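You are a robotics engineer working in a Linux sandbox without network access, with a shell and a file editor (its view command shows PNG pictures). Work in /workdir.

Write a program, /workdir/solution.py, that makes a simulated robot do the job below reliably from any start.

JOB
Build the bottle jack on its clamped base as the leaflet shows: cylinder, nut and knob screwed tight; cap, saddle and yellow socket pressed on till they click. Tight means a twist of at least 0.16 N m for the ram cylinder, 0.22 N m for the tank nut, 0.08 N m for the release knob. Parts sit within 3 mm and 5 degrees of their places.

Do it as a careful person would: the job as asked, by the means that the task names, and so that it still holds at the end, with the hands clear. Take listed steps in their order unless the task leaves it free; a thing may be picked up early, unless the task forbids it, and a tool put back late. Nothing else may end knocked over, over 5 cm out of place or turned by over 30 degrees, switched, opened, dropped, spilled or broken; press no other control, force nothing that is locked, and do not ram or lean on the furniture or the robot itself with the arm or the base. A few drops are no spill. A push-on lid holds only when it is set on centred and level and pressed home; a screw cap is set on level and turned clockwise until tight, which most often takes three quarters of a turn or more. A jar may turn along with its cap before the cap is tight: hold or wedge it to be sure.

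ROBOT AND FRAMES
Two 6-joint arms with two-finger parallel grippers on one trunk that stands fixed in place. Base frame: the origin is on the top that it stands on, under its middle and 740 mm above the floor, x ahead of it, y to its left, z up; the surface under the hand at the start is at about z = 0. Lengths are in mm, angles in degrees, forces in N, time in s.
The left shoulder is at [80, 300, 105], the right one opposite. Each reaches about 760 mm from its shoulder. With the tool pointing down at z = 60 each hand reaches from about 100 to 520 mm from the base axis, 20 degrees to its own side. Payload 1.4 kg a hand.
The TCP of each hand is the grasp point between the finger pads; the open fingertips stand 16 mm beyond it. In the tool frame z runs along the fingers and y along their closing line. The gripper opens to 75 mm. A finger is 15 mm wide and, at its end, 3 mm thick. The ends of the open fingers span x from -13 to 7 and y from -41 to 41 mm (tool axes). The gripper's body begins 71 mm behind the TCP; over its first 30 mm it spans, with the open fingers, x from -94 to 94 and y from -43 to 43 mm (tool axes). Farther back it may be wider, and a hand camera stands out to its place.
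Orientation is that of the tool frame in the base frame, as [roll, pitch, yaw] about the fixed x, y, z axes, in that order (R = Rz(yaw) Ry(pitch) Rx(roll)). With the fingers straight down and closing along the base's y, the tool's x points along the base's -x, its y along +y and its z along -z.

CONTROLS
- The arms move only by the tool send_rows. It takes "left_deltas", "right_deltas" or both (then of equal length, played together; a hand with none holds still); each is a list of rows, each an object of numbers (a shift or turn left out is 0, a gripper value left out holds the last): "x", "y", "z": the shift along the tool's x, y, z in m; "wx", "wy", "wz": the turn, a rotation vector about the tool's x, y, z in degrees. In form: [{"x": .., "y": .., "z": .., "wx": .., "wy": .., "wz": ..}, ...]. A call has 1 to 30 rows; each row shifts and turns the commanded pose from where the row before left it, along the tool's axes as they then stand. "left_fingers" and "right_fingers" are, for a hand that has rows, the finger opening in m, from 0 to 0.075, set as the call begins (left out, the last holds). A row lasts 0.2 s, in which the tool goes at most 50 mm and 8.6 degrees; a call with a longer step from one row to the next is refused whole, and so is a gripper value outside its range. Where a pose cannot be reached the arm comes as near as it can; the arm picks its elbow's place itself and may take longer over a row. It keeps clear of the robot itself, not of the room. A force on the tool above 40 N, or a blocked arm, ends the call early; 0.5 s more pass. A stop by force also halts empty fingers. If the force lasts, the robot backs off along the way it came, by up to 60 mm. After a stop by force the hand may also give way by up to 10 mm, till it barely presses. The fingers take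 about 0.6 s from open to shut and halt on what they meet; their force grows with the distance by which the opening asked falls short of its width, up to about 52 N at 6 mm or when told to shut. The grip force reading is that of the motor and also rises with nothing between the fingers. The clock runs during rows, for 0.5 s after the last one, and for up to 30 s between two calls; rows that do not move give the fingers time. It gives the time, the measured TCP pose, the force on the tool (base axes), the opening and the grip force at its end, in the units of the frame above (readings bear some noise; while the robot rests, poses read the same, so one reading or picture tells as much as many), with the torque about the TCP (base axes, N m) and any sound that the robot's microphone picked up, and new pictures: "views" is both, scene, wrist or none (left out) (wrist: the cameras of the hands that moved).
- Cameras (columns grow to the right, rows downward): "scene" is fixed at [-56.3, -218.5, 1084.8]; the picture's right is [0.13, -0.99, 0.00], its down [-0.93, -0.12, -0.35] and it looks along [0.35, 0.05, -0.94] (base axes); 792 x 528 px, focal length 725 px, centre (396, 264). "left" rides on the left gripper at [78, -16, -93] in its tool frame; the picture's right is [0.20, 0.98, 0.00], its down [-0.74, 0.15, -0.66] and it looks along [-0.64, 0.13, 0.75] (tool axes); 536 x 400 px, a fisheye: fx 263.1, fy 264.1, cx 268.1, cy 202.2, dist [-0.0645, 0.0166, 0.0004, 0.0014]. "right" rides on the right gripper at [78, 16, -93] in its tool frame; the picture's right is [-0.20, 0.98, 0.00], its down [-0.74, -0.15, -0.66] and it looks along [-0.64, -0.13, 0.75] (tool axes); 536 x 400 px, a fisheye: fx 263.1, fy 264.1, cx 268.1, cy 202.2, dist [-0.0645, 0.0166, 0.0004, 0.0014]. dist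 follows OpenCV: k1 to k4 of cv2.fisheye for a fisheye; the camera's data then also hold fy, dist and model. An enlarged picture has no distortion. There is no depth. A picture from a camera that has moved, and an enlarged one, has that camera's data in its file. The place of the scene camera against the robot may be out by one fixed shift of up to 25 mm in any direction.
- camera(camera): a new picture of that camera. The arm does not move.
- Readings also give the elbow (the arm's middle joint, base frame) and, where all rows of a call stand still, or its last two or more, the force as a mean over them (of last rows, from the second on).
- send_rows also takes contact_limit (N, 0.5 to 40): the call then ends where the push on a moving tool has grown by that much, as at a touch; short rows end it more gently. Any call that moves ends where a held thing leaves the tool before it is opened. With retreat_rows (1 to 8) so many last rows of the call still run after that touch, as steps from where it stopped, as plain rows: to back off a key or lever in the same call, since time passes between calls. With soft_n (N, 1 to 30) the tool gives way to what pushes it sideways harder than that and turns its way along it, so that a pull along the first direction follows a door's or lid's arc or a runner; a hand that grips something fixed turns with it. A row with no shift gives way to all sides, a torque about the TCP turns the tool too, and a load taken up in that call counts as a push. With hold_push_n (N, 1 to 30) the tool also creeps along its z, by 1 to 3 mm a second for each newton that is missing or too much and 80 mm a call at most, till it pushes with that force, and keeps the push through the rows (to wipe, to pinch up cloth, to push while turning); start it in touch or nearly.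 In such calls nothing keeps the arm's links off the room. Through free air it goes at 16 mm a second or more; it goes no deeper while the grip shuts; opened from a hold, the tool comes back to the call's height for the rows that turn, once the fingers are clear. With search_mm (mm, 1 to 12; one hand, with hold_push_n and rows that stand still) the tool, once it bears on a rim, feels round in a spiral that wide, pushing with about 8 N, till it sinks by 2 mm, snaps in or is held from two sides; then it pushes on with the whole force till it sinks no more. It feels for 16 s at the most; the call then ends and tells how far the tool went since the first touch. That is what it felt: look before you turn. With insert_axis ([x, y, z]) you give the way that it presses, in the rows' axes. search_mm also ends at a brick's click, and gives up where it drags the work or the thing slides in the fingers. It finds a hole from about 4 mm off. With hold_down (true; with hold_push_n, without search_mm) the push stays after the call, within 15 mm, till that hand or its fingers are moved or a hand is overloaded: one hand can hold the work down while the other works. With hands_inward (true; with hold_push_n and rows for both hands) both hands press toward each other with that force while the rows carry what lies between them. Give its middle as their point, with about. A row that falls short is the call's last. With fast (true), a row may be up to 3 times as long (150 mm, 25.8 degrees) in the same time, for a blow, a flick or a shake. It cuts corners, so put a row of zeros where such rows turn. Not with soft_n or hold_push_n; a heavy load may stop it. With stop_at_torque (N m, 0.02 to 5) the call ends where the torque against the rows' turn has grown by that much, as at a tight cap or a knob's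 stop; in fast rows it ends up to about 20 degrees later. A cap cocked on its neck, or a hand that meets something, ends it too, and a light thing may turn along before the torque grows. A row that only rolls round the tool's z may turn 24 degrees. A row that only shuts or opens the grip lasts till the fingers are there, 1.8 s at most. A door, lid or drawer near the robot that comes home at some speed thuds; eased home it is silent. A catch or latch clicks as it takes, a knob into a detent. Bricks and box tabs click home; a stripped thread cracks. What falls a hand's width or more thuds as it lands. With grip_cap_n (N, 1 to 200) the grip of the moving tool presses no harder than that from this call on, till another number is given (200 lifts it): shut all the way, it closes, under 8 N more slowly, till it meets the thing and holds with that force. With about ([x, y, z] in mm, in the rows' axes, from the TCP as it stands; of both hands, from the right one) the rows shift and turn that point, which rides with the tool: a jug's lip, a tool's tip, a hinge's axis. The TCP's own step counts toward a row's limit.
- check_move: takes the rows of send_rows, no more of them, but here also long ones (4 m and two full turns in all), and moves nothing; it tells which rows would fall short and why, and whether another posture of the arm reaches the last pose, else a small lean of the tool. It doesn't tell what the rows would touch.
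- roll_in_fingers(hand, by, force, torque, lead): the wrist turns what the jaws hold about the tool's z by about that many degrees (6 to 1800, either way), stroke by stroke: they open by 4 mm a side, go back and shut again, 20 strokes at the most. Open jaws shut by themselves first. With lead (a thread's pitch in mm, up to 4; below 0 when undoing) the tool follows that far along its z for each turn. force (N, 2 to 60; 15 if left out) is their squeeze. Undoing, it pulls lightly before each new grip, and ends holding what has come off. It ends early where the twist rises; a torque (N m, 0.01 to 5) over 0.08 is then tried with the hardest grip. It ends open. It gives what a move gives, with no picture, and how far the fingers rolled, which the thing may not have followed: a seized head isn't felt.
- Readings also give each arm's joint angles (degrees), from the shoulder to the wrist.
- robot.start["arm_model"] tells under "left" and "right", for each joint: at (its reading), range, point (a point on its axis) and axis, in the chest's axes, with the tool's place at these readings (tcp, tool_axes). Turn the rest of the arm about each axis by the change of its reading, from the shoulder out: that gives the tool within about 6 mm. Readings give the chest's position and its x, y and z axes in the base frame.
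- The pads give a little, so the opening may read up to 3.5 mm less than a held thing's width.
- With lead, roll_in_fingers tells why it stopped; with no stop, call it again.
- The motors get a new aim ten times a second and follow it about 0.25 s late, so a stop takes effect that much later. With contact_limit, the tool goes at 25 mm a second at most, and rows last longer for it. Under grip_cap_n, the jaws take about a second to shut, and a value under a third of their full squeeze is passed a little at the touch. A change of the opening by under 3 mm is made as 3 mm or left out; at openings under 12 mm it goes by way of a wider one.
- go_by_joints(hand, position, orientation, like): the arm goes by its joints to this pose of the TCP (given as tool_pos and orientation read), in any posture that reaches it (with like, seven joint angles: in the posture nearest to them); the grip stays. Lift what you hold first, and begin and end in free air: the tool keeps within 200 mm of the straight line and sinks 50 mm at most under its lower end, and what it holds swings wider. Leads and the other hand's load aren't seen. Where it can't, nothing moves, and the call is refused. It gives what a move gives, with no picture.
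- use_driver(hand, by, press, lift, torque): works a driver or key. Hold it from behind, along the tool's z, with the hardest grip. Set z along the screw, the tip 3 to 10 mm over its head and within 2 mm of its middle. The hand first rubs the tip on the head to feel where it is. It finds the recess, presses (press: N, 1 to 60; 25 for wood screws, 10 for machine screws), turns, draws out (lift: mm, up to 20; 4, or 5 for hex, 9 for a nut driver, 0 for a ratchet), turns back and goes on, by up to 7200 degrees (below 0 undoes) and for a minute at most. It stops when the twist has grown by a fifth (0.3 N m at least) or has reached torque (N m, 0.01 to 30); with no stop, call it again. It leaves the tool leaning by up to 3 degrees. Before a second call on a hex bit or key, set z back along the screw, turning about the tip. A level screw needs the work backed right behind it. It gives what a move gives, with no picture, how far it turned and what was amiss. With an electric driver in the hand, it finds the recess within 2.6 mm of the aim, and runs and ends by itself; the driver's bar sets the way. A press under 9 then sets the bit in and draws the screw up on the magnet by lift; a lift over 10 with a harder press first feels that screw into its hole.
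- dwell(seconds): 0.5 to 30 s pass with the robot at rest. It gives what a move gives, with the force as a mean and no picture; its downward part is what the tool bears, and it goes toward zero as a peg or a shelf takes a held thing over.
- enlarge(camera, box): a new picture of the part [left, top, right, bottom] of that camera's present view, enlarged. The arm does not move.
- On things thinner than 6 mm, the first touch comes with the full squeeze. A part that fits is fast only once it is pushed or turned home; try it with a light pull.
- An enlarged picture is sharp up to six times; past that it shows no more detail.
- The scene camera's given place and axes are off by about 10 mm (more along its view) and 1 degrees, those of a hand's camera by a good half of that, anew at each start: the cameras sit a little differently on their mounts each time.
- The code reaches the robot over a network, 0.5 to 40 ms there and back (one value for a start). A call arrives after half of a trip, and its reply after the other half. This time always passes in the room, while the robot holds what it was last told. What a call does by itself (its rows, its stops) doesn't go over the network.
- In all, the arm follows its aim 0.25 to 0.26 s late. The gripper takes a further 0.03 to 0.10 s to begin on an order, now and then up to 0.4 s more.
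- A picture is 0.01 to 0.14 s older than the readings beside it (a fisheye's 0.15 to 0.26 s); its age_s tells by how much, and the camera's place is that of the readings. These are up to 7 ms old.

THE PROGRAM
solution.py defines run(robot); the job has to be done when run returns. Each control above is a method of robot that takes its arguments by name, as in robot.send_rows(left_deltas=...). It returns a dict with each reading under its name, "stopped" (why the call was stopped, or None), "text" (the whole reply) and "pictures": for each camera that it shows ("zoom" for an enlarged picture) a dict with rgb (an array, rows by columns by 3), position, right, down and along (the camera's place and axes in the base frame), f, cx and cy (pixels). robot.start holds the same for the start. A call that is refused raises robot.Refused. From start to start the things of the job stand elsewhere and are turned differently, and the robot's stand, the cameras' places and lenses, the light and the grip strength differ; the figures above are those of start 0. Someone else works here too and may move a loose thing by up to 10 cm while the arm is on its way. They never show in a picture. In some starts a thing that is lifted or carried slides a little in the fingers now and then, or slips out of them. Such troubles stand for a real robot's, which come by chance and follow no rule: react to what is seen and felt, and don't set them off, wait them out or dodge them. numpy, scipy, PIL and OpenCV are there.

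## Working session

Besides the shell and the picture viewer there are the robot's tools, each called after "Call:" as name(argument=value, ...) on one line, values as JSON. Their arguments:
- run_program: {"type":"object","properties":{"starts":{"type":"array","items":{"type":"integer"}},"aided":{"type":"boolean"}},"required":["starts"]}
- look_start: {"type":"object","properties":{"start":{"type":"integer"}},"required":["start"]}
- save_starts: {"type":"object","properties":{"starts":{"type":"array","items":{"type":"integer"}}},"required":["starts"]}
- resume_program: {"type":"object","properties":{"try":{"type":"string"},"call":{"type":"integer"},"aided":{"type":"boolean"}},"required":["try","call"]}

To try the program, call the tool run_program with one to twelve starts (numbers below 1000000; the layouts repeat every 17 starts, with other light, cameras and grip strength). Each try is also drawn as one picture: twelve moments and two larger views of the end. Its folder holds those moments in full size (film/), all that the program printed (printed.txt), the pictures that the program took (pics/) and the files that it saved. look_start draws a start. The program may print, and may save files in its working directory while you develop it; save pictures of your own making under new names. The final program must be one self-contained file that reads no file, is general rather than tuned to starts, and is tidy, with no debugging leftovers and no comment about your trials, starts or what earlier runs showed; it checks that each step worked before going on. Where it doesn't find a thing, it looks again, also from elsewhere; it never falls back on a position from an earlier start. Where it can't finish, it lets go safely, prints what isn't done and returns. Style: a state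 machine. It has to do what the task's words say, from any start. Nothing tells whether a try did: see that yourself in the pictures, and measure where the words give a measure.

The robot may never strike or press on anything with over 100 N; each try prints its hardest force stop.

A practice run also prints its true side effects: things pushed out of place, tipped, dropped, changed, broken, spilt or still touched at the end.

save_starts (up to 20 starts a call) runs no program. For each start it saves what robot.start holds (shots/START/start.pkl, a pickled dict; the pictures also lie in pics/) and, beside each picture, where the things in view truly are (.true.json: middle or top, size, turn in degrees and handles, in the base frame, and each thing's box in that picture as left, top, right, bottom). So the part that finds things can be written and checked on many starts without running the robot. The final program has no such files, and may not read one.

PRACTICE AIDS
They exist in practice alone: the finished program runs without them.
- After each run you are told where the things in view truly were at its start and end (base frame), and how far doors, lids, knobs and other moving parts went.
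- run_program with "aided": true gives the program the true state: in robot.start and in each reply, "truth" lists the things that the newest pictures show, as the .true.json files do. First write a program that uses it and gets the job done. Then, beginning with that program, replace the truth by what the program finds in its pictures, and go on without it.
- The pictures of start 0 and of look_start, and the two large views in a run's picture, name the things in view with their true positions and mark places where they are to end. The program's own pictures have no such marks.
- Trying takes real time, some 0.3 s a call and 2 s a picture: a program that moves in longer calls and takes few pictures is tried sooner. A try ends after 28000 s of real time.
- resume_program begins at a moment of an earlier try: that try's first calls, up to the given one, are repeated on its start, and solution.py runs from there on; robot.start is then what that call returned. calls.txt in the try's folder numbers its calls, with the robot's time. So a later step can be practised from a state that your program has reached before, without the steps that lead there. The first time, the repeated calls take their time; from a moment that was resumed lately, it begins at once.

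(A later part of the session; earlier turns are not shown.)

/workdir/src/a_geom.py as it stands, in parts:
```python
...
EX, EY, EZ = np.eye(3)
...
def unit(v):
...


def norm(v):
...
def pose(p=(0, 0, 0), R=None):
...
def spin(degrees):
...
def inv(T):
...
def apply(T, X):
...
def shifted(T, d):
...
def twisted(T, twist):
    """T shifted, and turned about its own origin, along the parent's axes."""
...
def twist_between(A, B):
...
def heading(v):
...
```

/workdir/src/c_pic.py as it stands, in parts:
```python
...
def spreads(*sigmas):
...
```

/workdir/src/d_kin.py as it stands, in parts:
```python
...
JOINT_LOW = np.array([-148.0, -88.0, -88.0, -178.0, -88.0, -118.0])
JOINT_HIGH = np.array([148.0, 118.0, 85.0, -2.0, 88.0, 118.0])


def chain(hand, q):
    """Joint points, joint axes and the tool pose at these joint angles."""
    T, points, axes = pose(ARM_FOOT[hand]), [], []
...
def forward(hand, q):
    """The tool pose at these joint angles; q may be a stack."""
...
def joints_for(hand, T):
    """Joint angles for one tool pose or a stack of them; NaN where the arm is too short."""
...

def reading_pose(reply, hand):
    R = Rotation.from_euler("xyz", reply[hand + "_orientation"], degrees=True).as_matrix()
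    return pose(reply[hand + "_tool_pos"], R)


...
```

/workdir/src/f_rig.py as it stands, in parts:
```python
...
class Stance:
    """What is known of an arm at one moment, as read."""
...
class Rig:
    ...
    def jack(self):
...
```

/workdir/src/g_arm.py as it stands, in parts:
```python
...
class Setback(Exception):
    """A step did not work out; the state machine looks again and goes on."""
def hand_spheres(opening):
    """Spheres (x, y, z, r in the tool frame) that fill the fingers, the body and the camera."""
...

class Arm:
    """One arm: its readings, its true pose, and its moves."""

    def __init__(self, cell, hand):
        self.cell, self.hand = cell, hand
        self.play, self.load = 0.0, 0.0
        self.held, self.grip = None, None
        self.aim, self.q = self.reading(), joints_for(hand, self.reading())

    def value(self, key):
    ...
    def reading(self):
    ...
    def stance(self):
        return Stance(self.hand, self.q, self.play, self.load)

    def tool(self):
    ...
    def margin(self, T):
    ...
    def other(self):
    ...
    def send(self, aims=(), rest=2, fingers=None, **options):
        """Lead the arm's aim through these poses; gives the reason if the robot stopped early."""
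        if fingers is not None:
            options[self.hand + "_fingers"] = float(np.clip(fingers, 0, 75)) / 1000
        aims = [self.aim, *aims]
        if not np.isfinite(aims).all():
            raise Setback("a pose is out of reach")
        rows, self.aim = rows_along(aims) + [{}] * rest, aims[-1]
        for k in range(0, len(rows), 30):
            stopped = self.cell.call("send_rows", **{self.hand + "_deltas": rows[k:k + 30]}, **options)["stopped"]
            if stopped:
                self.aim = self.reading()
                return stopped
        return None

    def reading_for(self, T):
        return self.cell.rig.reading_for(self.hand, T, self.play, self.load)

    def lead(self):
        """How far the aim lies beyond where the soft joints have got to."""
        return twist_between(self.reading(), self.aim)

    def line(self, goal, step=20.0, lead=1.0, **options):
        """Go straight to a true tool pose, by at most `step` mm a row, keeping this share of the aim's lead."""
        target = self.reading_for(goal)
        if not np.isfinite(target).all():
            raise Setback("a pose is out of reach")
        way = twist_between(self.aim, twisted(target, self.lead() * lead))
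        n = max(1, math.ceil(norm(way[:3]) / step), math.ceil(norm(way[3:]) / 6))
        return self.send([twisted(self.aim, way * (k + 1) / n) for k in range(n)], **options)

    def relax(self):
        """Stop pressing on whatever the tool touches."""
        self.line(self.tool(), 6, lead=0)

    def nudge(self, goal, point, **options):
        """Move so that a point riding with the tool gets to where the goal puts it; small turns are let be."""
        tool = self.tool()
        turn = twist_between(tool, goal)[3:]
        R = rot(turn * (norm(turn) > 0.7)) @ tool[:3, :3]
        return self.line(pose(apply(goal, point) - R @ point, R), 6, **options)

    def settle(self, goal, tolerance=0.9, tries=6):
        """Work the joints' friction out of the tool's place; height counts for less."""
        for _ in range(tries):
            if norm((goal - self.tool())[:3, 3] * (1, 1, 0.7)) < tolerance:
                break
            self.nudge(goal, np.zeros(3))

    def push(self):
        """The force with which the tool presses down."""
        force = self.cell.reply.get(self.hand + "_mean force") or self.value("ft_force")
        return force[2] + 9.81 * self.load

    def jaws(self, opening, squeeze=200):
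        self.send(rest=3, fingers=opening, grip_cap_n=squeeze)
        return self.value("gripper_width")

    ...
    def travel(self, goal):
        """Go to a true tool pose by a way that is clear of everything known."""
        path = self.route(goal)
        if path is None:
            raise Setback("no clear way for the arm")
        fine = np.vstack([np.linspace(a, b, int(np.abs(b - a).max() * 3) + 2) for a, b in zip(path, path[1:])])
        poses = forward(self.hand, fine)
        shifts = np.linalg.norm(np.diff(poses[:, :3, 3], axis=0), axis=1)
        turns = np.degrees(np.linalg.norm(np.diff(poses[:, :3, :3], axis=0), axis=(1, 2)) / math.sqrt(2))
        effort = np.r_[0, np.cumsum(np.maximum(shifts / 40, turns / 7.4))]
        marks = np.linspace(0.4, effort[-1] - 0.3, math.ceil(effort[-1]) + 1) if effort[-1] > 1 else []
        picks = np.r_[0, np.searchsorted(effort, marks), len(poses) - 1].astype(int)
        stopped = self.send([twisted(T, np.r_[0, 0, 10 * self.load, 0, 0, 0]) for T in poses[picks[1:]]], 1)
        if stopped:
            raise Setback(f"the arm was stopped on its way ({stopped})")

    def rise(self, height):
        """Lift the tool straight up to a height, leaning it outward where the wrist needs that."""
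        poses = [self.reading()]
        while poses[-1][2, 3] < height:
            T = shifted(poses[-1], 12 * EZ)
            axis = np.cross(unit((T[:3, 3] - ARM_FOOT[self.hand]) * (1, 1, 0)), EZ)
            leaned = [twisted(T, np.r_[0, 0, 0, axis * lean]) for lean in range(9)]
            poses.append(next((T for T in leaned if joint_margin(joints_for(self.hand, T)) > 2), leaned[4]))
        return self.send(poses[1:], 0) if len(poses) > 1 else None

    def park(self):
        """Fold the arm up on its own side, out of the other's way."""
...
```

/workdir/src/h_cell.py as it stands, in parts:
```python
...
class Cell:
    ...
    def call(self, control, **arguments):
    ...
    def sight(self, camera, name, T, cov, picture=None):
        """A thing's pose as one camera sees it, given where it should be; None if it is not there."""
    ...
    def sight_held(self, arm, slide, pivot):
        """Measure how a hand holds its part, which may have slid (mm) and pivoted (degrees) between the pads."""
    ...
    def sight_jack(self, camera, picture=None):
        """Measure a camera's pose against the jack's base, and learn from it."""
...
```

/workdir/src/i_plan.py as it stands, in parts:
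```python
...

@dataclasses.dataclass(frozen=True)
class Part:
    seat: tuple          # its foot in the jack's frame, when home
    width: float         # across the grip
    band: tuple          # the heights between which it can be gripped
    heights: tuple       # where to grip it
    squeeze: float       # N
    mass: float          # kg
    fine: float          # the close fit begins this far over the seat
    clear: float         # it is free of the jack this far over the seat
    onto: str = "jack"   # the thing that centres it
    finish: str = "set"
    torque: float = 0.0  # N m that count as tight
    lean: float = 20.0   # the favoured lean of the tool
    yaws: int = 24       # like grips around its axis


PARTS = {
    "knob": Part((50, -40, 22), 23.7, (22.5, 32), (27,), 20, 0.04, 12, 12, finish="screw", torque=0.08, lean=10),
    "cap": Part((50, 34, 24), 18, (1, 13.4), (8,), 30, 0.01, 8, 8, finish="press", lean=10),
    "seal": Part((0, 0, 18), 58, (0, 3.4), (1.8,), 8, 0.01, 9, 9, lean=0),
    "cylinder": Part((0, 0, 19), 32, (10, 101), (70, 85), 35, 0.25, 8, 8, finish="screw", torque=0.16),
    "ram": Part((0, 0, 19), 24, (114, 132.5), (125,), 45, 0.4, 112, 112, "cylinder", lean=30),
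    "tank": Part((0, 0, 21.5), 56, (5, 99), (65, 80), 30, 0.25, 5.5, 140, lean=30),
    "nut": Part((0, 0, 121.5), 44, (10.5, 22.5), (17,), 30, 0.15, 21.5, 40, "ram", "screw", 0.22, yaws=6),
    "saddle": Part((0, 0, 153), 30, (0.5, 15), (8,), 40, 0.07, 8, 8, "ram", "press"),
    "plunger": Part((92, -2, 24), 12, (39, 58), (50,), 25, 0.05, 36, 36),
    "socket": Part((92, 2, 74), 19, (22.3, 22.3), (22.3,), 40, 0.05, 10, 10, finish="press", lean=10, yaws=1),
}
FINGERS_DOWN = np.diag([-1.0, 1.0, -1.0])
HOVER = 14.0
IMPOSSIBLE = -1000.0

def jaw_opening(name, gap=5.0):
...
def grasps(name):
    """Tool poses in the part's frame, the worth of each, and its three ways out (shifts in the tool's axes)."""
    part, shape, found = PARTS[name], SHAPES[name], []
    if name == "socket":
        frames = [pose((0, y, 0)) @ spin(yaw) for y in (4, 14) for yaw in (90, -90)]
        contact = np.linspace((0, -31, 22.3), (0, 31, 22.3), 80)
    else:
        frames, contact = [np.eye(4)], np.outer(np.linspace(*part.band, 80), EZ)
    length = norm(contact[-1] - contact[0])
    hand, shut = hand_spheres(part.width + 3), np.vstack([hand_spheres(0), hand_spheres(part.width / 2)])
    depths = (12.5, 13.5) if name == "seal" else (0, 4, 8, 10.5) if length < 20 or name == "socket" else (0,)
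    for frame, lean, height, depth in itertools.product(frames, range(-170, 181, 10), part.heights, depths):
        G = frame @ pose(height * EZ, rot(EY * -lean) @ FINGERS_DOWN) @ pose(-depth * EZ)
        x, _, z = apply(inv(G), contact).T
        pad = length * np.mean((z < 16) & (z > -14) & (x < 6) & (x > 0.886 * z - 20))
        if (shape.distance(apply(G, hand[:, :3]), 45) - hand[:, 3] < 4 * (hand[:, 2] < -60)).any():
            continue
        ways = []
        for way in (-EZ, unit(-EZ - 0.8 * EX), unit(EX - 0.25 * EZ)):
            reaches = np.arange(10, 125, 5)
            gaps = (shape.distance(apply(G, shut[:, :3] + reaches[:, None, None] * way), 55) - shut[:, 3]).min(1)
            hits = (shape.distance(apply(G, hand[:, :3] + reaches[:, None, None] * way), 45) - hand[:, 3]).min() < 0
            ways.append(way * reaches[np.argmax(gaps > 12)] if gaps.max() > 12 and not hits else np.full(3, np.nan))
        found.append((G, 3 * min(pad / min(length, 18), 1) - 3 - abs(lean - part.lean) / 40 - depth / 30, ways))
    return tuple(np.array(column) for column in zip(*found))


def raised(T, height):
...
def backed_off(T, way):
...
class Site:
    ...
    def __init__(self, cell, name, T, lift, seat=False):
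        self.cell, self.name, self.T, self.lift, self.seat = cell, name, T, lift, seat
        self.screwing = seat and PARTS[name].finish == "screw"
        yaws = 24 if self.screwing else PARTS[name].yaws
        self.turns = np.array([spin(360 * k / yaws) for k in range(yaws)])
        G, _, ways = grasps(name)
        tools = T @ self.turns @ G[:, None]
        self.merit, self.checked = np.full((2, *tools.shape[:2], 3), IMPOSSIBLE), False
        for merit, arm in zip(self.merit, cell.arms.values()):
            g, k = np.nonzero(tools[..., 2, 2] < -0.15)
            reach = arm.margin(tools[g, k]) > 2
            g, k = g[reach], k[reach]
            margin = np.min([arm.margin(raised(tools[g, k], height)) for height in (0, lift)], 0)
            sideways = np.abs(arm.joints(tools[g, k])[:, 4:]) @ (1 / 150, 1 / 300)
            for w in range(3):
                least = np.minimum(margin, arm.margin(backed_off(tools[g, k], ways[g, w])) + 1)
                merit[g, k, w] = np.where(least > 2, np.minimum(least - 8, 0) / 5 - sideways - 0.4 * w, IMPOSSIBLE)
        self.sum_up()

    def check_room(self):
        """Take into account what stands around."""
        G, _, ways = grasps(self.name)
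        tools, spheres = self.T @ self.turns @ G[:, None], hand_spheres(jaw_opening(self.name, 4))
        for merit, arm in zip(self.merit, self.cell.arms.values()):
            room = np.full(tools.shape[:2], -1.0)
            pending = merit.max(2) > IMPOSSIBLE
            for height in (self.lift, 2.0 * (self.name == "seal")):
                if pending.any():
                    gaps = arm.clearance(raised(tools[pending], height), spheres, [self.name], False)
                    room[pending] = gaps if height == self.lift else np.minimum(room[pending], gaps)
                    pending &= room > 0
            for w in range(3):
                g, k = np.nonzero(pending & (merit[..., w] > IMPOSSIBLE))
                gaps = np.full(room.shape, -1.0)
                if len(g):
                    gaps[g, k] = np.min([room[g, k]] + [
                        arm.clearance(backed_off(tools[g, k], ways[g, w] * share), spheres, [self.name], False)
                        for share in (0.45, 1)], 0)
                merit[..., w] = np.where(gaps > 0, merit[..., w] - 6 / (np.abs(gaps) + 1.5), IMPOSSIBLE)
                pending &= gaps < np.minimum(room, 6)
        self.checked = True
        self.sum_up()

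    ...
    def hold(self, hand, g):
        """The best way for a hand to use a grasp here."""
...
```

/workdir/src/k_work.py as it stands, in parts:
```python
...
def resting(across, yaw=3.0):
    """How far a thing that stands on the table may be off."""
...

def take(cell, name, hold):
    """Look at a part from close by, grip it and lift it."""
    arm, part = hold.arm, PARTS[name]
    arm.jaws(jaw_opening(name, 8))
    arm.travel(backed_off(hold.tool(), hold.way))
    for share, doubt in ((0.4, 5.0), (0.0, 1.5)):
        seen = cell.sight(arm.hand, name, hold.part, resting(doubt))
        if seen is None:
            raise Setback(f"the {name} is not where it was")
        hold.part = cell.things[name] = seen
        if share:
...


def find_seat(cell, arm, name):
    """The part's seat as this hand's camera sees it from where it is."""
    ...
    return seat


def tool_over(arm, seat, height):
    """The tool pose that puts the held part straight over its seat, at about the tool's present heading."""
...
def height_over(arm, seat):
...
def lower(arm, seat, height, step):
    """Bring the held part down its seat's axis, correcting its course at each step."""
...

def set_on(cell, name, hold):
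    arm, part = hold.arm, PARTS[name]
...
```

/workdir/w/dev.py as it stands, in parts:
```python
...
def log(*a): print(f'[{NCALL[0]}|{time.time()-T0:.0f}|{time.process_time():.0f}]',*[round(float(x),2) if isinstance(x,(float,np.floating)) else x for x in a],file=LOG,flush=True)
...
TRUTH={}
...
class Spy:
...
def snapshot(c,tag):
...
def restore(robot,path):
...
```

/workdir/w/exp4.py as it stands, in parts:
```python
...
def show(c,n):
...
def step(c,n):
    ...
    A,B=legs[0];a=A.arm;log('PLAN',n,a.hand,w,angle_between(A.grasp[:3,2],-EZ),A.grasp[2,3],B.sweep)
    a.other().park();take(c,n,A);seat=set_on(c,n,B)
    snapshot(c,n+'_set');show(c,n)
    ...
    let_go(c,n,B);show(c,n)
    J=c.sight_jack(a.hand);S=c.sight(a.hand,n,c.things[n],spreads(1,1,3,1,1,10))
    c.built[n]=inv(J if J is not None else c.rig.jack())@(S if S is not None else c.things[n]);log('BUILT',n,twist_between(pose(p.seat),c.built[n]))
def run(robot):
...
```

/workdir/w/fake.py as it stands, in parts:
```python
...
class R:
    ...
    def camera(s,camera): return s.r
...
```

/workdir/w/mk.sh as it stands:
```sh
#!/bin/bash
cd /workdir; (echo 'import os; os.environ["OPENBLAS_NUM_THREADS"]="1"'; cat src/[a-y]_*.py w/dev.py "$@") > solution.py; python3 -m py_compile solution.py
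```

```bash
cd /workdir && python3 - <<'E'
import re
p='src/d_kin.py';s=open(p).read()
s=s.replace('''JOINT_HIGH = np.array([148.0, 118.0, 85.0, -2.0, 88.0, 118.0])
''','''JOINT_HIGH = np.array([148.0, 118.0, 85.0, -2.0, 88.0, 118.0])
JOINT_STIFFNESS = np.radians([80.0, 80.0, 80.0, 10.0, 10.0, 10.0])
JOINT_STICKING = np.array([0.45, 0.65, 0.7, 0.6, 0.55, 0.55])
GRAVITY = 9.81
''')
s=s.replace('''def reading_pose(''','''def joint_leads(hand, q, force):
    """Degrees by which the aim must lead each soft joint for the tool to exert a force."""
    points, axes, tool = chain(hand, q)
    return np.cross(axes, tool[:3, 3] - points) @ force / 1000 / JOINT_STIFFNESS


def reading_pose(''')
open(p,'w').write(s)
p='src/g_arm.py';s=open(p).read()
a=s.index('    def reading_for(self, T):');b=s.index('    def nudge(')
s=s[:a]+'''    def reading_for(self, T):
        return self.cell.rig.reading_for(self.hand, T, self.play, self.borne())

    def aim_for(self, T, press=0.0):
        """The aim that keeps the tool at a true pose while it bears its load and presses down with this force."""
        load = self.load - press / GRAVITY
        q = joints_for(self.hand, self.cell.rig.reading_for(self.hand, T, self.play, load))
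        if not np.isfinite(q).all():
            raise Setback("a pose is out of reach")
        return forward(self.hand, q + joint_leads(self.hand, q, GRAVITY * load * EZ))

    def lead(self):
        """How far the aim lies beyond where the soft joints have got to."""
        return twist_between(self.reading(), self.aim)

    def check_aim(self):
        """With the tool in free air, correct the aim on record where it is farther off than friction explains."""
        q = joints_for(self.hand, self.aim)
        lag = q - self.q - joint_leads(self.hand, self.q, GRAVITY * self.load * EZ)
        if np.isfinite(lag).all():
            self.aim = forward(self.hand, q - lag + np.clip(lag, -JOINT_STICKING, JOINT_STICKING))

    def line(self, goal, step=20.0, lead=1.0, **options):
        """Go straight to a true tool pose, by at most `step` mm a row, keeping this share of the lag."""
        lag = twist_between(self.aim_for(self.tool()), self.aim)
        return self.send(glide(self.aim, twisted(self.aim_for(goal), lag * lead), step), **options)

    def press(self, T, force, **options):
        """Press down with a force on what holds the tool at this true pose."""
        return self.send(glide(self.aim, self.aim_for(T, force), 6), **options)

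    def relax(self):
        """Stop pressing on whatever the tool touches."""
        self.press(self.tool(), 0)

'''+s[b:]
s=s.replace('''        return Stance(self.hand, self.q, self.play, self.load)
''','''        return Stance(self.hand, self.q, self.play, self.borne())

    def borne(self):
        """The mass that the arm bears, less what it presses down with."""
        return self.load - (self.push() / GRAVITY if self.push() > 3 else 0)
''')
s=s.replace('force[2] + 9.81 * self.load','force[2] + GRAVITY * self.load')
s=s.replace('''        stopped = self.send([twisted(T, np.r_[0, 0, 10 * self.load, 0, 0, 0]) for T in poses[picks[1:]]], 1)
        if stopped:
            raise Setback(f"the arm was stopped on its way ({stopped})")
''','''        weight = GRAVITY * self.load * EZ
        stopped = self.send([forward(self.hand, q + joint_leads(self.hand, q, weight)) for q in fine[picks[1:]]], 2)
        if stopped:
            raise Setback(f"the arm was stopped on its way ({stopped})")
        self.check_aim()
''')
s=s.replace('''class Arm:
''','''def glide(A, B, step):
    """Poses on the straight way from A to B, at most `step` mm apart."""
    way = twist_between(A, B)
    n = max(1, math.ceil(norm(way[:3]) / step), math.ceil(norm(way[3:]) / 6))
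    return [twisted(A, way * (k + 1) / n) for k in range(n)]


class Arm:
''')
open(p,'w').write(s)
E
cat > w/exp5.py <<'E'
def run(robot):
    robot=Spy(robot);n='knob' if robot.start['t']<440 else 'cylinder'
    c=restore(robot,'/workdir/runs/011_start4/state_%s.pkl'%('knob_tight' if n=='knob' else 'cylinder_set'));a=c.arms['right' if n=='knob' else 'left']
    a.load=0;a.relax();c.sight_held(a,1,1);seat=find_seat(c,a,n)
    top=tool_over(a,seat,height_over(a,seat));turn=lambda T,d:seat@spin(-d)@inv(seat)@T
    log('q',a.q,[a.margin(turn(top,d)) for d in (-90,-60,-30,0,30,60,90,120)])
    for s in range(12 if n=='cylinder' else 5):
        a.jaws(0,200);hi=0
        for d in range(0,61 if n=='knob' else 121,5 if n=='knob' else 8):
            a.press(turn(top,d),2);M=[c.reply[a.hand+'_wrist_torque'][2]]+[c.call('dwell',seconds=.5)[a.hand+'_wrist_torque'][2] for i in range(2)]
            c.robot.camera(camera=a.hand);t=TRUTH[n]
            log('R',s,d,'lag',a.lead()[5],'Tz',np.mean(M),'yaw',t['yaw'],t['foot_top_z'],'h',height_over(a,seat),'F',a.value('mean force'),c.heard)
            hi+=np.mean(M)>.3
            if 'crack' in c.heard or hi>9: return
        a.relax();a.jaws(jaw_opening(n));top=raised(top,-1.3*d/360)
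        a.send([a.aim_for(turn(top,e)) for e in np.linspace(d,0,17)]);a.settle(top,1.2,3)
E
echo "RESUME=None;STEPS=list(PARTS)" > w/cfg.py; w/mk.sh w/exp4.py w/cfg.py w/exp5.py; sed -n '214p;353p' runs/011_start4/calls.txt
```

```text
214 413.4 s camera
353 579.1 s enlarge
```

Call:
resume_program(try="011_start4", call=214, aided=true)

```text
start 4: the program ran to its end; ended at 609 s after 223 calls; force stops 0; side effects: ja valve is still touched; picture: runs/013_start4/film.png
truly, at the start (base frame, mm): tank seal middle [169.0, -168.0, 14.0], turned -93.0 degrees; jack ram middle [399.0, 313.0, 77.0], turned -91.0 degrees; oil tank middle [161.0, 176.0, 50.0], turned -74.0 degrees; pump plunger middle [341.0, 314.0, 36.0], turned -91.0 degrees; overload valve cap middle [476.0, 182.0, 8.0], turned 10.0 degrees; release knob middle [519.0, -110.0, 17.0], turned 119.0 degrees; ram cylinder middle [169.0, 437.0, 56.0], turned 34.0 degrees; tank nut middle [244.0, 327.0, 12.0], turned 95.0 degrees; jack saddle middle [264.0, -317.0, 8.0], turned 95.0 degrees; handle socket middle [305.0, -93.0, 16.0], turned 53.0 degrees; tube rack middle [406.0, 313.0, 13.0], turned -91.0 degrees; valve stand middle [430.0, -100.0, 11.0], turned -90.0 degrees; leaflet middle [659.0, -187.0, 133.0], turned -88.0 degrees; seal rest middle [169.0, -168.0, 6.0], turned -93.0 degrees
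truly, at the end (base frame, mm): tank seal middle [169.0, -168.0, 14.0], turned -93.0 degrees; jack ram middle [399.0, 313.0, 77.0], turned -91.0 degrees; oil tank middle [161.0, 176.0, 50.0], turned -74.0 degrees; pump plunger middle [341.0, 314.0, 36.0], turned -91.0 degrees; overload valve cap middle [476.0, 182.0, 8.0], turned 10.0 degrees; release knob middle [334.0, 86.0, 39.0], turned -166.0 degrees; ram cylinder middle [169.0, 437.0, 56.0], turned 34.0 degrees; tank nut middle [244.0, 327.0, 12.0], turned 95.0 degrees; jack saddle middle [264.0, -317.0, 8.0], turned 95.0 degrees; valve stand middle [430.0, -100.0, 11.0], turned -90.0 degrees; tube rack middle [406.0, 313.0, 13.0], turned -91.0 degrees; seal rest middle [169.0, -168.0, 6.0], turned -93.0 degrees; leaflet middle [659.0, -187.0, 133.0], turned -88.0 degrees
```

```bash
cd /workdir && w/lg 013 | grep -E "^[0-9]+ (R|q) |heard|stopped"; cat runs/013*/printed.txt | tail
```

```text
217 q [53.84 36.16 -19.91 -36.44 12.88 32.8] [np.float64(-90.0), np.float64(2.438022799917679), np.float64(20.71987605626451), np.float64(33.769298013821), np.float64(39.33531920527642), np.float64(36.694179091501226), n
222 R 0 0 lag -0.38 Tz 0.01 yaw -35.0 [23.0, 56.0] h -0.93 F [-0.2, -0.06, 2.23] []
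226 R 0 5 lag -0.76 Tz 0.01 yaw -40.0 [23.0, 56.0] h -0.27 F [1.63, 1.97, 3.36] []
230 R 0 10 lag -0.88 Tz 0.02 yaw -45.0 [23.0, 56.0] h -0.87 F [1.9, 1.88, 2.72] []
234 R 0 15 lag -0.6 Tz 0.04 yaw -50.0 [23.0, 56.0] h -1.09 F [1.11, 0.91, 2.47] []
238 R 0 20 lag -0.72 Tz 0.05 yaw -55.0 [23.0, 56.0] h -1.09 F [0.73, 0.32, 2.39] []
242 R 0 25 lag -0.48 Tz 0.04 yaw -60.0 [22.0, 56.0] h -1.06 F [0.74, 0.25, 2.25] []
246 R 0 30 lag -0.39 Tz 0.05 yaw -65.0 [22.0, 55.0] h -0.73 F [1.61, 1.49, 2.98] []
250 R 0 35 lag -0.66 Tz 0.06 yaw -70.0 [22.0, 55.0] h -0.87 F [0.71, -0.1, 2.17] []
254 R 0 40 lag -0.13 Tz 0.04 yaw -76.0 [22.0, 55.0] h -1.01 F [1.09, 0.37, 2.2] []
258 R 0 45 lag -0.77 Tz 0.04 yaw -80.0 [22.0, 55.0] h -1.03 F [0.33, 0.26, 1.88] []
262 R 0 50 lag -0.48 Tz 0.05 yaw -86.0 [22.0, 55.0] h -1.04 F [0.43, -0.13, 2.31] []
266 R 0 55 lag -0.38 Tz 0.06 yaw -91.0 [22.0, 55.0] h -1.02 F [0.48, -0.19, 2.13] []
270 R 0 60 lag -0.68 Tz 0.02 yaw -95.0 [22.0, 55.0] h -1.11 F [-0.01, -0.88, 1.49] []
280 R 1 0 lag -0.24 Tz -0.01 yaw -95.0 [22.0, 55.0] h 1.09 F [2.07, 2.4, 3.68] []
284 R 1 5 lag -0.91 Tz 0.02 yaw -99.0 [22.0, 55.0] h 0.97 F [0.67, 1.1, 3.48] []
288 R 1 10 lag -0.64 Tz 0.03 yaw -104.0 [22.0, 55.0] h 0.27 F [0.35, 0.22, 2.83] []
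292 R 1 15 lag -0.97 Tz 0.01 yaw -108.0 [22.0, 55.0] h 0.18 F [-0.54, -0.58, 2.56] []
296 R 1 20 lag -0.78 Tz 0.04 yaw -113.0 [22.0, 55.0] h 0.18 F [-0.43, -0.55, 2.3] []
300 R 1 25 lag -0.91 Tz 0.02 yaw -118.0 [22.0, 55.0] h 0.81 F [0.59, 0.59, 3.03] []
304 R 1 30 lag -0.44 Tz 0.02 yaw -123.0 [22.0, 55.0] h 0.33 F [-0.28, -0.19, 2.6] []
308 R 1 35 lag -0.83 Tz 0.01 yaw -127.0 [22.0, 55.0] h 0.3 F [-1.08, -1.14, 2.22] []
312 R 1 40 lag -0.53 Tz 0.02 yaw -133.0 [22.0, 55.0] h 0.36 F [-0.04, -0.2, 2.64] []
316 R 1 45 lag -0.89 Tz 0.03 yaw -137.0 [22.0, 55.0] h 0.13 F [0.11, -0.4, 2.61] []
320 R 1 50 lag -0.69 Tz 0.04 yaw -142.0 [22.0, 55.0] h 0.12 F [-0.1, -0.49, 2.22] []
324 R 1 55 lag -0.64 Tz 0.08 yaw -147.0 [22.0, 55.0] h 0.41 F [-0.78, -2.18, 1.38] []
328 R 1 60 lag -0.8 Tz 0.08 yaw -152.0 [22.0, 55.0] h 0.33 F [-0.94, -2.39, 1.66] []
336 R 2 0 lag -0.21 Tz -0.0 yaw -152.0 [22.0, 55.0] h -0.64 F [-1.45, -1.43, 1.39] []
340 R 2 5 lag -1.41 Tz 0.12 yaw -156.0 [22.0, 55.0] h -0.61 F [0.77, 1.15, 2.55] []
344 R 2 10 lag -1.24 Tz 0.14 yaw -161.0 [22.0, 55.0] h -0.52 F [1.22, 1.43, 2.35] []
348 R 2 15 lag -1.29 Tz 0.14 yaw -166.0 [22.0, 55.0] h -0.44 F [1.03, 1.29, 2.87] []
352 R 2 20 lag -3.37 Tz 0.48 yaw -166.0 [22.0, 55.0] h -0.45 F [0.59, -0.91, 1.28] []
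356 R 2 25 lag -3.16 Tz 0.46 yaw -166.0 [22.0, 55.0] h -0.54 F [2.29, 1.36, 2.84] []
360 R 2 30 lag -2.91 Tz 0.43 yaw -166.0 [22.0, 55.0] h -0.43 F [1.49, 0.46, 2.45] []
364 R 2 35 lag -3.34 Tz 0.48 yaw -166.0 [22.0, 55.0] h -0.49 F [1.3, 0.44, 1.79] []
368 R 2 40 lag -4.22 Tz 0.66 yaw -166.0 [22.0, 55.0] h -0.46 F [2.79, 1.66, 2.86] []
372 R 2 45 lag -3.53 Tz 0.59 yaw -166.0 [22.0, 55.0] h -0.65 F [0.48, -1.57, 1.38] []
376 R 2 50 lag -2.78 Tz 0.46 yaw -166.0 [22.0, 55.0] h -0.67 F [0.74, -1.15, 1.69] []
380 R 2 55 lag -2.76 Tz 0.41 yaw -166.0 [22.0, 55.0] h -0.8 F [0.74, -0.72, 1.37] []
384 R 2 60 lag -3.63 Tz 0.59 yaw -166.0 [22.0, 55.0] h -0.87 F [1.77, -0.59, 1.96] []
393 R 3 0 lag -0.34 Tz -0.04 yaw -166.0 [22.0, 55.0] h -1.55 F [-0.56, -0.17, 1.74] []
397 R 3 5 lag -2.22 Tz 0.3 yaw -166.0 [22.0, 55.0] h -1.41 F [1.34, 0.61, 2.38] []
401 R 3 10 lag -2.29 Tz 0.32 yaw -166.0 [22.0, 55.0] h -1.43 F [1.12, -0.25, 2.51] []
405 R 3 15 lag -3.15 Tz 0.48 yaw -166.0 [22.0, 55.0] h -1.65 F [0.41, -0.86, 1.48] []
409 R 3 20 lag -3.61 Tz 0.51 yaw -166.0 [22.0, 55.0] h -1.33 F [1.75, 0.41, 1.81] []
413 R 3 25 lag -3.38 Tz 0.5 yaw -166.0 [22.0, 55.0] h -1.27 F [2.09, 1.27, 2.18] []
417 R 3 30 lag -2.75 Tz 0.42 yaw -166.0 [22.0, 55.0] h -1.34 F [1.89, 0.96, 1.6] []
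421 R 3 35 lag -3.21 Tz 0.46 yaw -166.0 [22.0, 55.0] h -1.51 F [2.48, 1.93, 2.46] []
425 R 3 40 lag -4.09 Tz 0.67 yaw -166.0 [22.0, 55.0] h -1.63 F [2.43, 0.81, 2.39] []
429 R 3 45 lag -3.5 Tz 0.59 yaw -166.0 [22.0, 55.0] h -1.65 F [0.87, -1.34, 1.09] []
433 R 3 50 lag -2.78 Tz 0.46 yaw -166.0 [22.0, 55.0] h -1.73 F [0.46, -1.56, 1.45] []
437 R 3 55 lag -2.45 Tz 0.37 yaw -166.0 [22.0, 55.0] h -1.74 F [-0.02, -1.93, 0.41] []
```

Call:
resume_program(try="011_start4", call=353, aided=true)

```text
start 4: the program ran to its end; ended at 1193 s after 669 calls; force stops 0; side effects: ja cylinder is still touched; picture: runs/014_start4/film.png
truly, at the start (base frame, mm): tank seal middle [169.0, -168.0, 14.0], turned -93.0 degrees; jack ram middle [399.0, 313.0, 77.0], turned -91.0 degrees; oil tank middle [161.0, 176.0, 50.0], turned -74.0 degrees; pump plunger middle [341.0, 314.0, 36.0], turned -91.0 degrees; overload valve cap middle [476.0, 182.0, 8.0], turned 10.0 degrees; release knob middle [519.0, -110.0, 17.0], turned 119.0 degrees; ram cylinder middle [169.0, 437.0, 56.0], turned 34.0 degrees; tank nut middle [244.0, 327.0, 12.0], turned 95.0 degrees; jack saddle middle [264.0, -317.0, 8.0], turned 95.0 degrees; handle socket middle [305.0, -93.0, 16.0], turned 53.0 degrees; tube rack middle [406.0, 313.0, 13.0], turned -91.0 degrees; valve stand middle [430.0, -100.0, 11.0], turned -90.0 degrees; leaflet middle [659.0, -187.0, 133.0], turned -88.0 degrees; seal rest middle [169.0, -168.0, 6.0], turned -93.0 degrees
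truly, at the end (base frame, mm): tank seal middle [374.0, 135.0, 20.0], turned -45.0 degrees; jack ram middle [399.0, 313.0, 77.0], turned -91.0 degrees; oil tank middle [161.0, 176.0, 50.0], turned -74.0 degrees; pump plunger middle [341.0, 314.0, 36.0], turned -91.0 degrees; overload valve cap middle [408.0, 86.0, 32.0], turned 59.0 degrees; release knob middle [334.0, 86.0, 39.0], turned -35.0 degrees; ram cylinder middle [374.0, 136.0, 74.0], turned 29.0 degrees; tank nut middle [244.0, 327.0, 12.0], turned 95.0 degrees; jack saddle middle [264.0, -317.0, 8.0], turned 95.0 degrees; handle socket middle [305.0, -93.0, 16.0], turned 53.0 degrees; tube rack middle [406.0, 313.0, 13.0], turned -91.0 degrees; valve stand middle [430.0, -100.0, 11.0], turned -90.0 degrees; seal rest middle [169.0, -168.0, 6.0], turned -93.0 degrees; leaflet middle [659.0, -187.0, 133.0], turned -88.0 degrees
```

```bash
cd /workdir && w/lg 014 | grep -E "^[0-9]+ (R) |heard|stopped" | cut -d' ' -f3-14 | awk 'NR%2==1'; cat runs/014*/printed.txt | tail
```

```text
0 0 lag 0.04 Tz -0.05 yaw 30.0 [23.0, 135.0] h 3.64
0 16 lag -0.36 Tz 0.04 yaw 14.0 [23.0, 135.0] h 3.1
0 32 lag -0.44 Tz 0.0 yaw -2.0 [22.0, 135.0] h 2.93
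0 48 lag -0.22 Tz 0.03 yaw -18.0 [22.0, 134.0] h 2.86
0 64 lag -0.13 Tz 0.05 yaw -34.0 [22.0, 134.0] h 2.85
0 80 lag -0.47 Tz 0.02 yaw -49.0 [22.0, 134.0] h 2.71
0 96 lag 0.1 Tz 0.01 yaw -66.0 [22.0, 134.0] h 2.72
0 112 lag -0.19 Tz 0.04 yaw -82.0 [22.0, 134.0] h 2.84
1 0 lag -0.05 Tz -0.02 yaw -90.0 [22.0, 134.0] h 2.52
1 16 lag -0.29 Tz 0.03 yaw -105.0 [22.0, 134.0] h 2.61
1 32 lag -0.6 Tz 0.04 yaw -121.0 [22.0, 134.0] h 2.54
1 48 lag -0.42 Tz 0.06 yaw -137.0 [22.0, 134.0] h 2.23
1 64 lag -0.23 Tz 0.04 yaw -153.0 [22.0, 134.0] h 2.38
1 80 lag -0.76 Tz 0.02 yaw -169.0 [22.0, 134.0] h 2.29
1 96 lag -0.65 Tz 0.03 yaw 175.0 [22.0, 134.0] h 2.23
1 112 lag -0.75 Tz 0.02 yaw 159.0 [22.0, 134.0] h 2.23
2 0 lag -0.11 Tz -0.06 yaw 151.0 [22.0, 134.0] h 2.47
2 16 lag -0.63 Tz 0.04 yaw 135.0 [22.0, 134.0] h 2.4
2 32 lag -0.41 Tz 0.04 yaw 119.0 [22.0, 134.0] h 2.24
2 48 lag -0.56 Tz 0.03 yaw 103.0 [21.0, 133.0] h 2.15
2 64 lag -0.35 Tz 0.02 yaw 87.0 [21.0, 133.0] h 2.22
2 80 lag -0.73 Tz 0.01 yaw 72.0 [21.0, 133.0] h 2.13
2 96 lag -0.25 Tz 0.02 yaw 55.0 [21.0, 133.0] h 1.93
2 112 lag -0.15 Tz 0.04 yaw 39.0 [21.0, 133.0] h 2.15
3 0 lag -0.26 Tz -0.05 yaw 31.0 [21.0, 133.0] h 1.42
3 16 lag -0.66 Tz 0.04 yaw 15.0 [21.0, 133.0] h 1.35
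3 32 lag -0.37 Tz 0.06 yaw -1.0 [21.0, 133.0] h 1.14
3 48 lag -0.48 Tz 0.06 yaw -17.0 [21.0, 133.0] h 1.12
3 64 lag -0.38 Tz 0.05 yaw -33.0 [21.0, 133.0] h 1.06
3 80 lag -0.95 Tz 0.02 yaw -48.0 [21.0, 133.0] h 1.17
3 96 lag 0.12 Tz 0.05 yaw -66.0 [21.0, 133.0] h 0.8
3 112 lag 0.1 Tz 0.03 yaw -82.0 [21.0, 133.0] h 1.02
4 0 lag -0.05 Tz -0.03 yaw -90.0 [21.0, 133.0] h 2.23
4 16 lag -0.47 Tz 0.03 yaw -105.0 [21.0, 133.0] h 1.93
4 32 lag -0.28 Tz 0.02 yaw -121.0 [20.0, 133.0] h 2.08
4 48 lag -0.16 Tz 0.01 yaw -137.0 [20.0, 132.0] h 1.6
4 64 lag 0.05 Tz 0.03 yaw -154.0 [20.0, 132.0] h 1.57
4 80 lag -0.22 Tz 0.05 yaw -169.0 [20.0, 132.0] h 1.55
4 96 lag -0.48 Tz 0.03 yaw 175.0 [20.0, 132.0] h 1.67
4 112 lag -0.0 Tz 0.03 yaw 159.0 [20.0, 132.0] h 1.52
5 0 lag -0.18 Tz -0.04 yaw 151.0 [20.0, 132.0] h 1.45
5 16 lag -0.67 Tz 0.06 yaw 135.0 [20.0, 132.0] h 1.06
5 32 lag -0.44 Tz 0.04 yaw 119.0 [20.0, 132.0] h 1.1
5 48 lag -0.46 Tz 0.05 yaw 103.0 [20.0, 132.0] h 1.31
5 64 lag -0.15 Tz 0.07 yaw 87.0 [20.0, 132.0] h 1.08
5 80 lag -0.01 Tz -0.02 yaw 71.0 [20.0, 132.0] h 0.93
5 96 lag 0.4 Tz 0.03 yaw 54.0 [20.0, 132.0] h 1.13
5 112 lag -0.1 Tz 0.03 yaw 39.0 [20.0, 132.0] h 1.01
6 0 lag -0.53 Tz 0.03 yaw 31.0 [20.0, 132.0] h 0.37
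6 16 lag -0.62 Tz 0.07 yaw 15.0 [20.0, 132.0] h 0.29
6 32 lag -0.48 Tz 0.03 yaw -2.0 [19.0, 132.0] h 0.2
6 48 lag -0.56 Tz 0.03 yaw -17.0 [19.0, 131.0] h 0.04
6 64 lag -0.49 Tz 0.02 yaw -33.0 [19.0, 131.0] h 0.04
6 80 lag -0.45 Tz 0.0 yaw -49.0 [19.0, 131.0] h 0.21
6 96 lag -0.24 Tz 0.06 yaw -66.0 [19.0, 131.0] h -0.0
6 112 lag 0.01 Tz 0.03 yaw -82.0 [19.0, 131.0] h -0.03
7 0 lag -0.23 Tz 0.01 yaw -90.0 [19.0, 131.0] h -0.23
7 16 lag -0.17 Tz 0.03 yaw -106.0 [19.0, 131.0] h -0.29
7 32 lag -0.38 Tz 0.05 yaw -121.0 [19.0, 131.0] h -0.26
7 48 lag -0.46 Tz 0.03 yaw -137.0 [19.0, 131.0] h -0.33
7 64 lag -0.35 Tz 0.05 yaw -153.0 [19.0, 131.0] h -0.79
7 80 lag -0.47 Tz 0.02 yaw -169.0 [19.0, 131.0] h -0.73
7 96 lag 0.05 Tz 0.05 yaw 174.0 [19.0, 131.0] h -0.57
7 112 lag -0.8 Tz 0.03 yaw 159.0 [19.0, 131.0] h -0.71
8 0 lag -0.38 Tz 0.03 yaw 150.0 [19.0, 131.0] h -1.8
8 16 lag -0.22 Tz 0.03 yaw 134.0 [19.0, 131.0] h -1.52
8 32 lag -0.68 Tz 0.05 yaw 118.0 [18.0, 131.0] h -1.72
8 48 lag -0.9 Tz 0.04 yaw 103.0 [18.0, 130.0] h -1.8
8 64 lag -0.37 Tz 0.04 yaw 86.0 [18.0, 130.0] h -1.84
8 80 lag 0.03 Tz 0.0 yaw 70.0 [18.0, 130.0] h -1.91
8 96 lag -0.66 Tz 0.03 yaw 55.0 [18.0, 130.0] h -1.97
8 112 lag -0.42 Tz 0.21 yaw 39.0 [18.0, 130.0] h -1.9
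9 0 lag -0.3 Tz -0.1 yaw 32.0 [18.0, 130.0] h -0.94
9 16 lag -2.94 Tz 0.44 yaw 29.0 [18.0, 130.0] h -0.99
9 32 lag -2.69 Tz 0.42 yaw 29.0 [18.0, 130.0] h -1.06
9 48 lag -2.66 Tz 0.45 yaw 29.0 [18.0, 130.0] h -1.18
9 64 lag -3.04 Tz 0.45 yaw 29.0 [18.0, 130.0] h -1.26
9 80 lag -3.0 Tz 0.53 yaw 29.0 [18.0, 130.0] h -1.29
```

```bash
cd /workdir
python3 - <<'E'
p='src/i_plan.py';s=open(p).read()
a=s.index('@dataclasses.dataclass(frozen=True)');b=s.index('FINGERS_DOWN =')
s=s[:a]+'''@dataclasses.dataclass(frozen=True)
class Part:
    seat: tuple          # its foot in the jack's frame, when home
    width: float         # across the grip
    band: tuple          # the heights between which it can be gripped
    heights: tuple       # where to grip it
    squeeze: float       # N
    mass: float          # kg
    clear: float         # it is free of the jack this far over the seat,
    fine: float          # the close fit begins here,
    stop: float = 0.0    # and here it meets its thread or its catch
    onto: str = "jack"   # the thing that centres it
    clicks: bool = False
    pitch: float = 0.0
    torque: float = 0.0  # N m that count as tight
    lean: float = 20.0   # the favoured lean of the tool
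    yaws: int = 24       # like grips around its axis


PARTS = {
    "knob": Part((50, -40, 22), 23.7, (22.5, 32), (27,), 35, 0.04, 12, 12, 7.5, pitch=1.25, torque=0.08, lean=10),
    "cap": Part((50, 34, 24), 18, (1, 13.4), (8,), 35, 0.01, 8, 8, 1.5, clicks=True, lean=10),
    "seal": Part((0, 0, 18), 58, (0, 3.4), (1.8,), 14, 0.01, 9, 9, lean=0),
    "cylinder": Part((0, 0, 18), 32, (10, 101), (70, 85), 45, 0.25, 9, 8.6, 4.5, pitch=1.5, torque=0.16),
    "ram": Part((0, 0, 18), 24, (114, 132.5), (125,), 50, 0.42, 112, 112, onto="cylinder", lean=30),
    "tank": Part((0, 0, 21.5), 56, (5, 99), (65, 80), 35, 0.25, 140, 5.5, lean=30),
    "nut": Part((0, 0, 121.5), 44, (10.5, 22.5), (17,), 35, 0.15, 40, 21.5, 4.5, "ram", pitch=1.5, torque=0.22, yaws=6),
    "saddle": Part((0, 0, 152), 30, (0.5, 15), (8,), 50, 0.07, 8, 8, 1.5, "ram", clicks=True),
    "plunger": Part((92, -2, 24), 12, (39, 58), (50,), 35, 0.05, 36, 36),
    "socket": Part((92, 2, 74), 19, (22.3, 22.3), (22.3,), 50, 0.05, 10, 10, 1.5, clicks=True, lean=10, yaws=1),
}
'''+s[b:]
s=s.replace('hand_spheres(part.width + 3), np','hand_spheres(part.width + 6), np')
s=s.replace('depths = (12.5, 13.5) if','depths = (9.5, 13.5) if')
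s=s.replace('- hand[:, 3] < 4 * (hand[:, 2] < -60)).any():','- hand[:, 3] < 2 + 2 * (hand[:, 2] < -60)).any():')
s=s.replace("- abs(lean - part.lean) / 40 - depth / 30, ways))","- abs(lean - part.lean) / 40 - depth / 30 - 2 * (depth > 12), ways))")
s=s.replace('self.screwing = seat and PARTS[name].finish == "screw"','self.screwing = seat and PARTS[name].pitch > 0')
s=s.replace('''for height in (self.lift, 2.0 * (self.name == "seal")):''','''for height in (self.lift, (2 + 6 * self.seat) * (self.name == "seal")):''')
open(p,'w').write(s)
p='src/g_arm.py';s=open(p).read()
s=s.replace('''        """Lead the arm's aim through these poses; gives the reason if the robot stopped early."""''','''        """Lead the arm's aim through these poses."""''')
s=s.replace('''                self.aim = self.reading()
                return stopped
        return None
''','''                self.aim = self.reading()
                raise Setback(stopped)
''')
s=s.replace('''        stopped = self.send([forward(self.hand, q + joint_leads(self.hand, q, weight)) for q in fine[picks[1:]]], 2)
        if stopped:
            raise Setback(f"the arm was stopped on its way ({stopped})")
''','''        self.send([forward(self.hand, q + joint_leads(self.hand, q, weight)) for q in fine[picks[1:]]])
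''')
s=s.replace('return self.send(glide','self.send(glide').replace('return self.line(pose','self.line(pose')
s=s.replace('''        return self.send(poses[1:], 0) if len(poses) > 1 else None
''','''        self.send(poses[1:], 0)
''')
s=s.replace('''    def jaws(self''','''    def twist(self, readings=1):
        """The torque with which the tool turns clockwise, seen from above."""
        values = [self.value("wrist_torque")[2]]
        values += [self.cell.call("dwell", seconds=0.5)[self.hand + "_wrist_torque"][2] for _ in range(readings - 1)]
        return float(np.mean(values))

    def jaws(self''')
open(p,'w').write(s)
p='src/k_work.py';s=open(p).read()
a=s.index('def take(');b=s.index('def find_seat')
s=s[:a]+'''def close_on(arm, name):
    """Shut the fingers on a part; if they meet its wider foot, try again a little higher."""
    part = PARTS[name]
    for _ in range(4):
        width = arm.jaws(0, part.squeeze)
        if part.width - 5 < width < part.width + 2:
            return
        arm.jaws(jaw_opening(name))
        if width < part.width:
            break
        arm.settle(raised(arm.tool(), 1.5), 0.6)
    raise Setback(f"the fingers did not close on the {name}")


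def take(cell, name, hold):
    """Look at a part from close by and grip it."""
    arm = hold.arm
    arm.jaws(jaw_opening(name, 8))
    arm.travel(backed_off(hold.tool(), hold.way))
    for share, doubt in ((0.4, 5.0), (0.0, 1.5)):
        seen = cell.sight(arm.hand, name, hold.part, resting(doubt))
        if seen is None:
            raise Setback(f"the {name} is not where it was")
        hold.part = cell.things[name] = seen
        if share:
            arm.settle(backed_off(hold.tool(), hold.way), tolerance=4, tries=2)
        arm.line(backed_off(hold.tool(), hold.way * share + unit(hold.way) * 2), step=8, lead=0.5)
    arm.settle(hold.tool())
    close_on(arm, name)
    seen = cell.sight(arm.hand, name, hold.part, spreads(1, 1, 0.3, 0.7, 0.7, 3))
    arm.held, arm.grip = name, inv(arm.tool()) @ (hold.part if seen is None else seen)
    del cell.things[name]


def lift(cell, arm, height):
    """Take over the held part's weight and draw it straight up."""
    start = arm.tool()
    arm.load = PARTS[arm.held].mass
    arm.press(start, 0)
    for level in np.linspace(0, height + 6, 6 if height > 20 else 2)[1:]:
        arm.nudge(raised(start, level), arm.grip[:3, 3])
    cell.sight_held(arm, 1, 1)


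'''+s[b:]
a=s.index('def set_on(')
s=s[:a]+'''def steer_in(cell, arm, seat, fine):
    """Guide the held part into the mouth of its fit, a millimetre at a time."""
    for _ in range(24):
        off = (inv(seat) @ arm.tool() @ arm.grip)[:3, 3]
        if off[2] < fine - 3 or arm.push() > 3.5:
            break
        astray = norm(off[:2]) > 0.6 and fine < off[2] < fine + 2.5
        arm.nudge(tool_over(arm, seat, off[2] - 1.3 * (not astray)), arm.grip[:3, 3])
    log("entered", off, (inv(cell.rig.jack()) @ seat)[:3, 3])  # dev


def sink(arm, seat):
    """Let the held part down along whatever guides it, till it rests."""
    for _ in range(40):
        height = height_over(arm, seat)
        if arm.push() > 4.5 or height < -8:
            return
        arm.line(raised(arm.tool(), -np.clip(height / 3, 2, 10)), 6, lead=np.array([0.8, 0.8, 1, 1, 1, 1]))


def wiggle(arm, seat, radius):
    """Rub the held part round on the rim that it rests on, so that it finds its fit."""
    middle = tool_over(arm, seat, height_over(arm, seat))
    angles = np.linspace(0, 4 * math.pi, 25)
    radii = radius * np.sin(angles / 4)
    aims = [arm.aim_for(shifted(middle, (r * math.cos(a), r * math.sin(a), 0)), 2.5) for a, r in zip(angles, radii)]
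    arm.send(glide(arm.aim, aims[0], 6) + aims[1:])
    arm.press(tool_over(arm, seat, height_over(arm, seat)), 0)


def set_on(cell, name, hold):
    """Carry the held part over its seat and let it down into it; gives the seat as seen."""
    arm, part = hold.arm, PARTS[name]
    arm.travel(raised(hold.tool(), hold.lift))
    cell.sight_held(arm, 2, 2)
    seat = find_seat(cell, arm, name)
    lower(arm, seat, part.clear + 8, 10)
    lower(arm, seat, part.fine + 5, 20)
    cell.sight_held(arm, 0.5, 0.5)
    seat = find_seat(cell, arm, name)
    steer_in(cell, arm, seat, part.fine)
    for radius in (2.0, 3.0, 4.0, 3.0, None):
        sink(arm, seat)
        cell.sight_held(arm, 1, 1)
        tips = -apply(inv(arm.grip), 16 * EZ)[2] * (name == "seal")
        log("stalled", (inv(seat) @ arm.tool() @ arm.grip)[:3, 3], tips)  # dev
        if height_over(arm, seat) < max(part.stop, tips) + 2:
            return seat
        if radius:
            wiggle(arm, seat, radius)
    raise Setback(f"the {name} does not go onto its seat")


def screw(cell, arm, seat, sweep):
    """Turn the held part clockwise, stroke by stroke, till it takes well over its torque."""
    name, part = arm.held, PARTS[arm.held]
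    sweep -= sweep % (360 // part.yaws)
    arm.load, height = 0.0, max(part.stop, height_over(arm, seat))
    home = tool_over(arm, seat, 0)

    def turned(angles):
        return [seat @ spin(-a) @ inv(seat) @ raised(home, max(height - part.pitch * a / 360, 0)) for a in angles]

    for _ in range(int((part.stop / part.pitch + 3) * 360 / sweep)):
        aims = [arm.aim_for(T, 2.5) for T in turned(np.arange(0, sweep + 1, 6))]
        arm.send(glide(arm.aim, aims[0], 6) + aims[1:], rest=0)
        log("stroke", height, height_over(arm, seat), arm.twist())  # dev
        if arm.twist() > part.torque + 0.05 and arm.twist(5) > part.torque + 0.11:
            return
        arm.relax()
        arm.jaws(jaw_opening(name))
        height -= part.pitch * sweep / 360
        arm.send([arm.aim_for(raised(T, 0.5)) for T in turned(np.arange(sweep, -1, -7.5))])
        arm.settle(turned([0])[0], 1.4, 3)
        close_on(arm, name)
        arm.grip = inv(arm.tool()) @ raised(seat, max(height, 0)) @ spin(heading((inv(seat) @ arm.tool() @ arm.grip)[:3, 0]))
    raise Setback(f"the {name} does not get tight")


def click(cell, arm, seat):
    """Press the held part straight down, harder and harder, till it is heard to snap on."""
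    for force in range(6, 33, 2):
        if cell.heard[-1:] in (["snap"], ["click"]):
            return
        arm.press(tool_over(arm, seat, height_over(arm, seat)), force)
    raise Setback(f"the {arm.held} does not click")


def let_go(cell, hold):
    """Leave the held part where it rests, and draw the hand back."""
    arm, name = hold.arm, hold.arm.held
    arm.load = 0.0
    arm.relax()
    cell.things[name] = arm.tool() @ arm.grip
    arm.jaws(jaw_opening(name))
    arm.held = None
    arm.line(backed_off(arm.tool(), hold.way), step=8, lead=0)


'''
open(p,'w').write(s)
p='w/exp4.py';s=open(p).read()
a=s.index("    a.other().park();take(c,n,A)");b=s.index("    J=c.sight_jack(a.hand);S=")
s=s[:a]+'''    a.other().park();take(c,n,A);lift(c,a,A.lift);c.heard.clear();seat=set_on(c,n,B)
    snapshot(c,n+'_set');show(c,n)
    if p.pitch: screw(c,a,seat,B.sweep)
    elif p.clicks: click(c,a,seat)
    let_go(c,B);show(c,n)
'''+s[b:]
s=s.replace("log('BUILT',n,twist_between(pose(p.seat),c.built[n]))","log('BUILT',n,twist_between(pose(p.seat),c.built[n]),c.heard);c.built[n]=pose(p.seat)")
open(p,'w').write(s)
E
w/mk.sh w/exp4.py w/cfg.py
```

```text
(no output)
```

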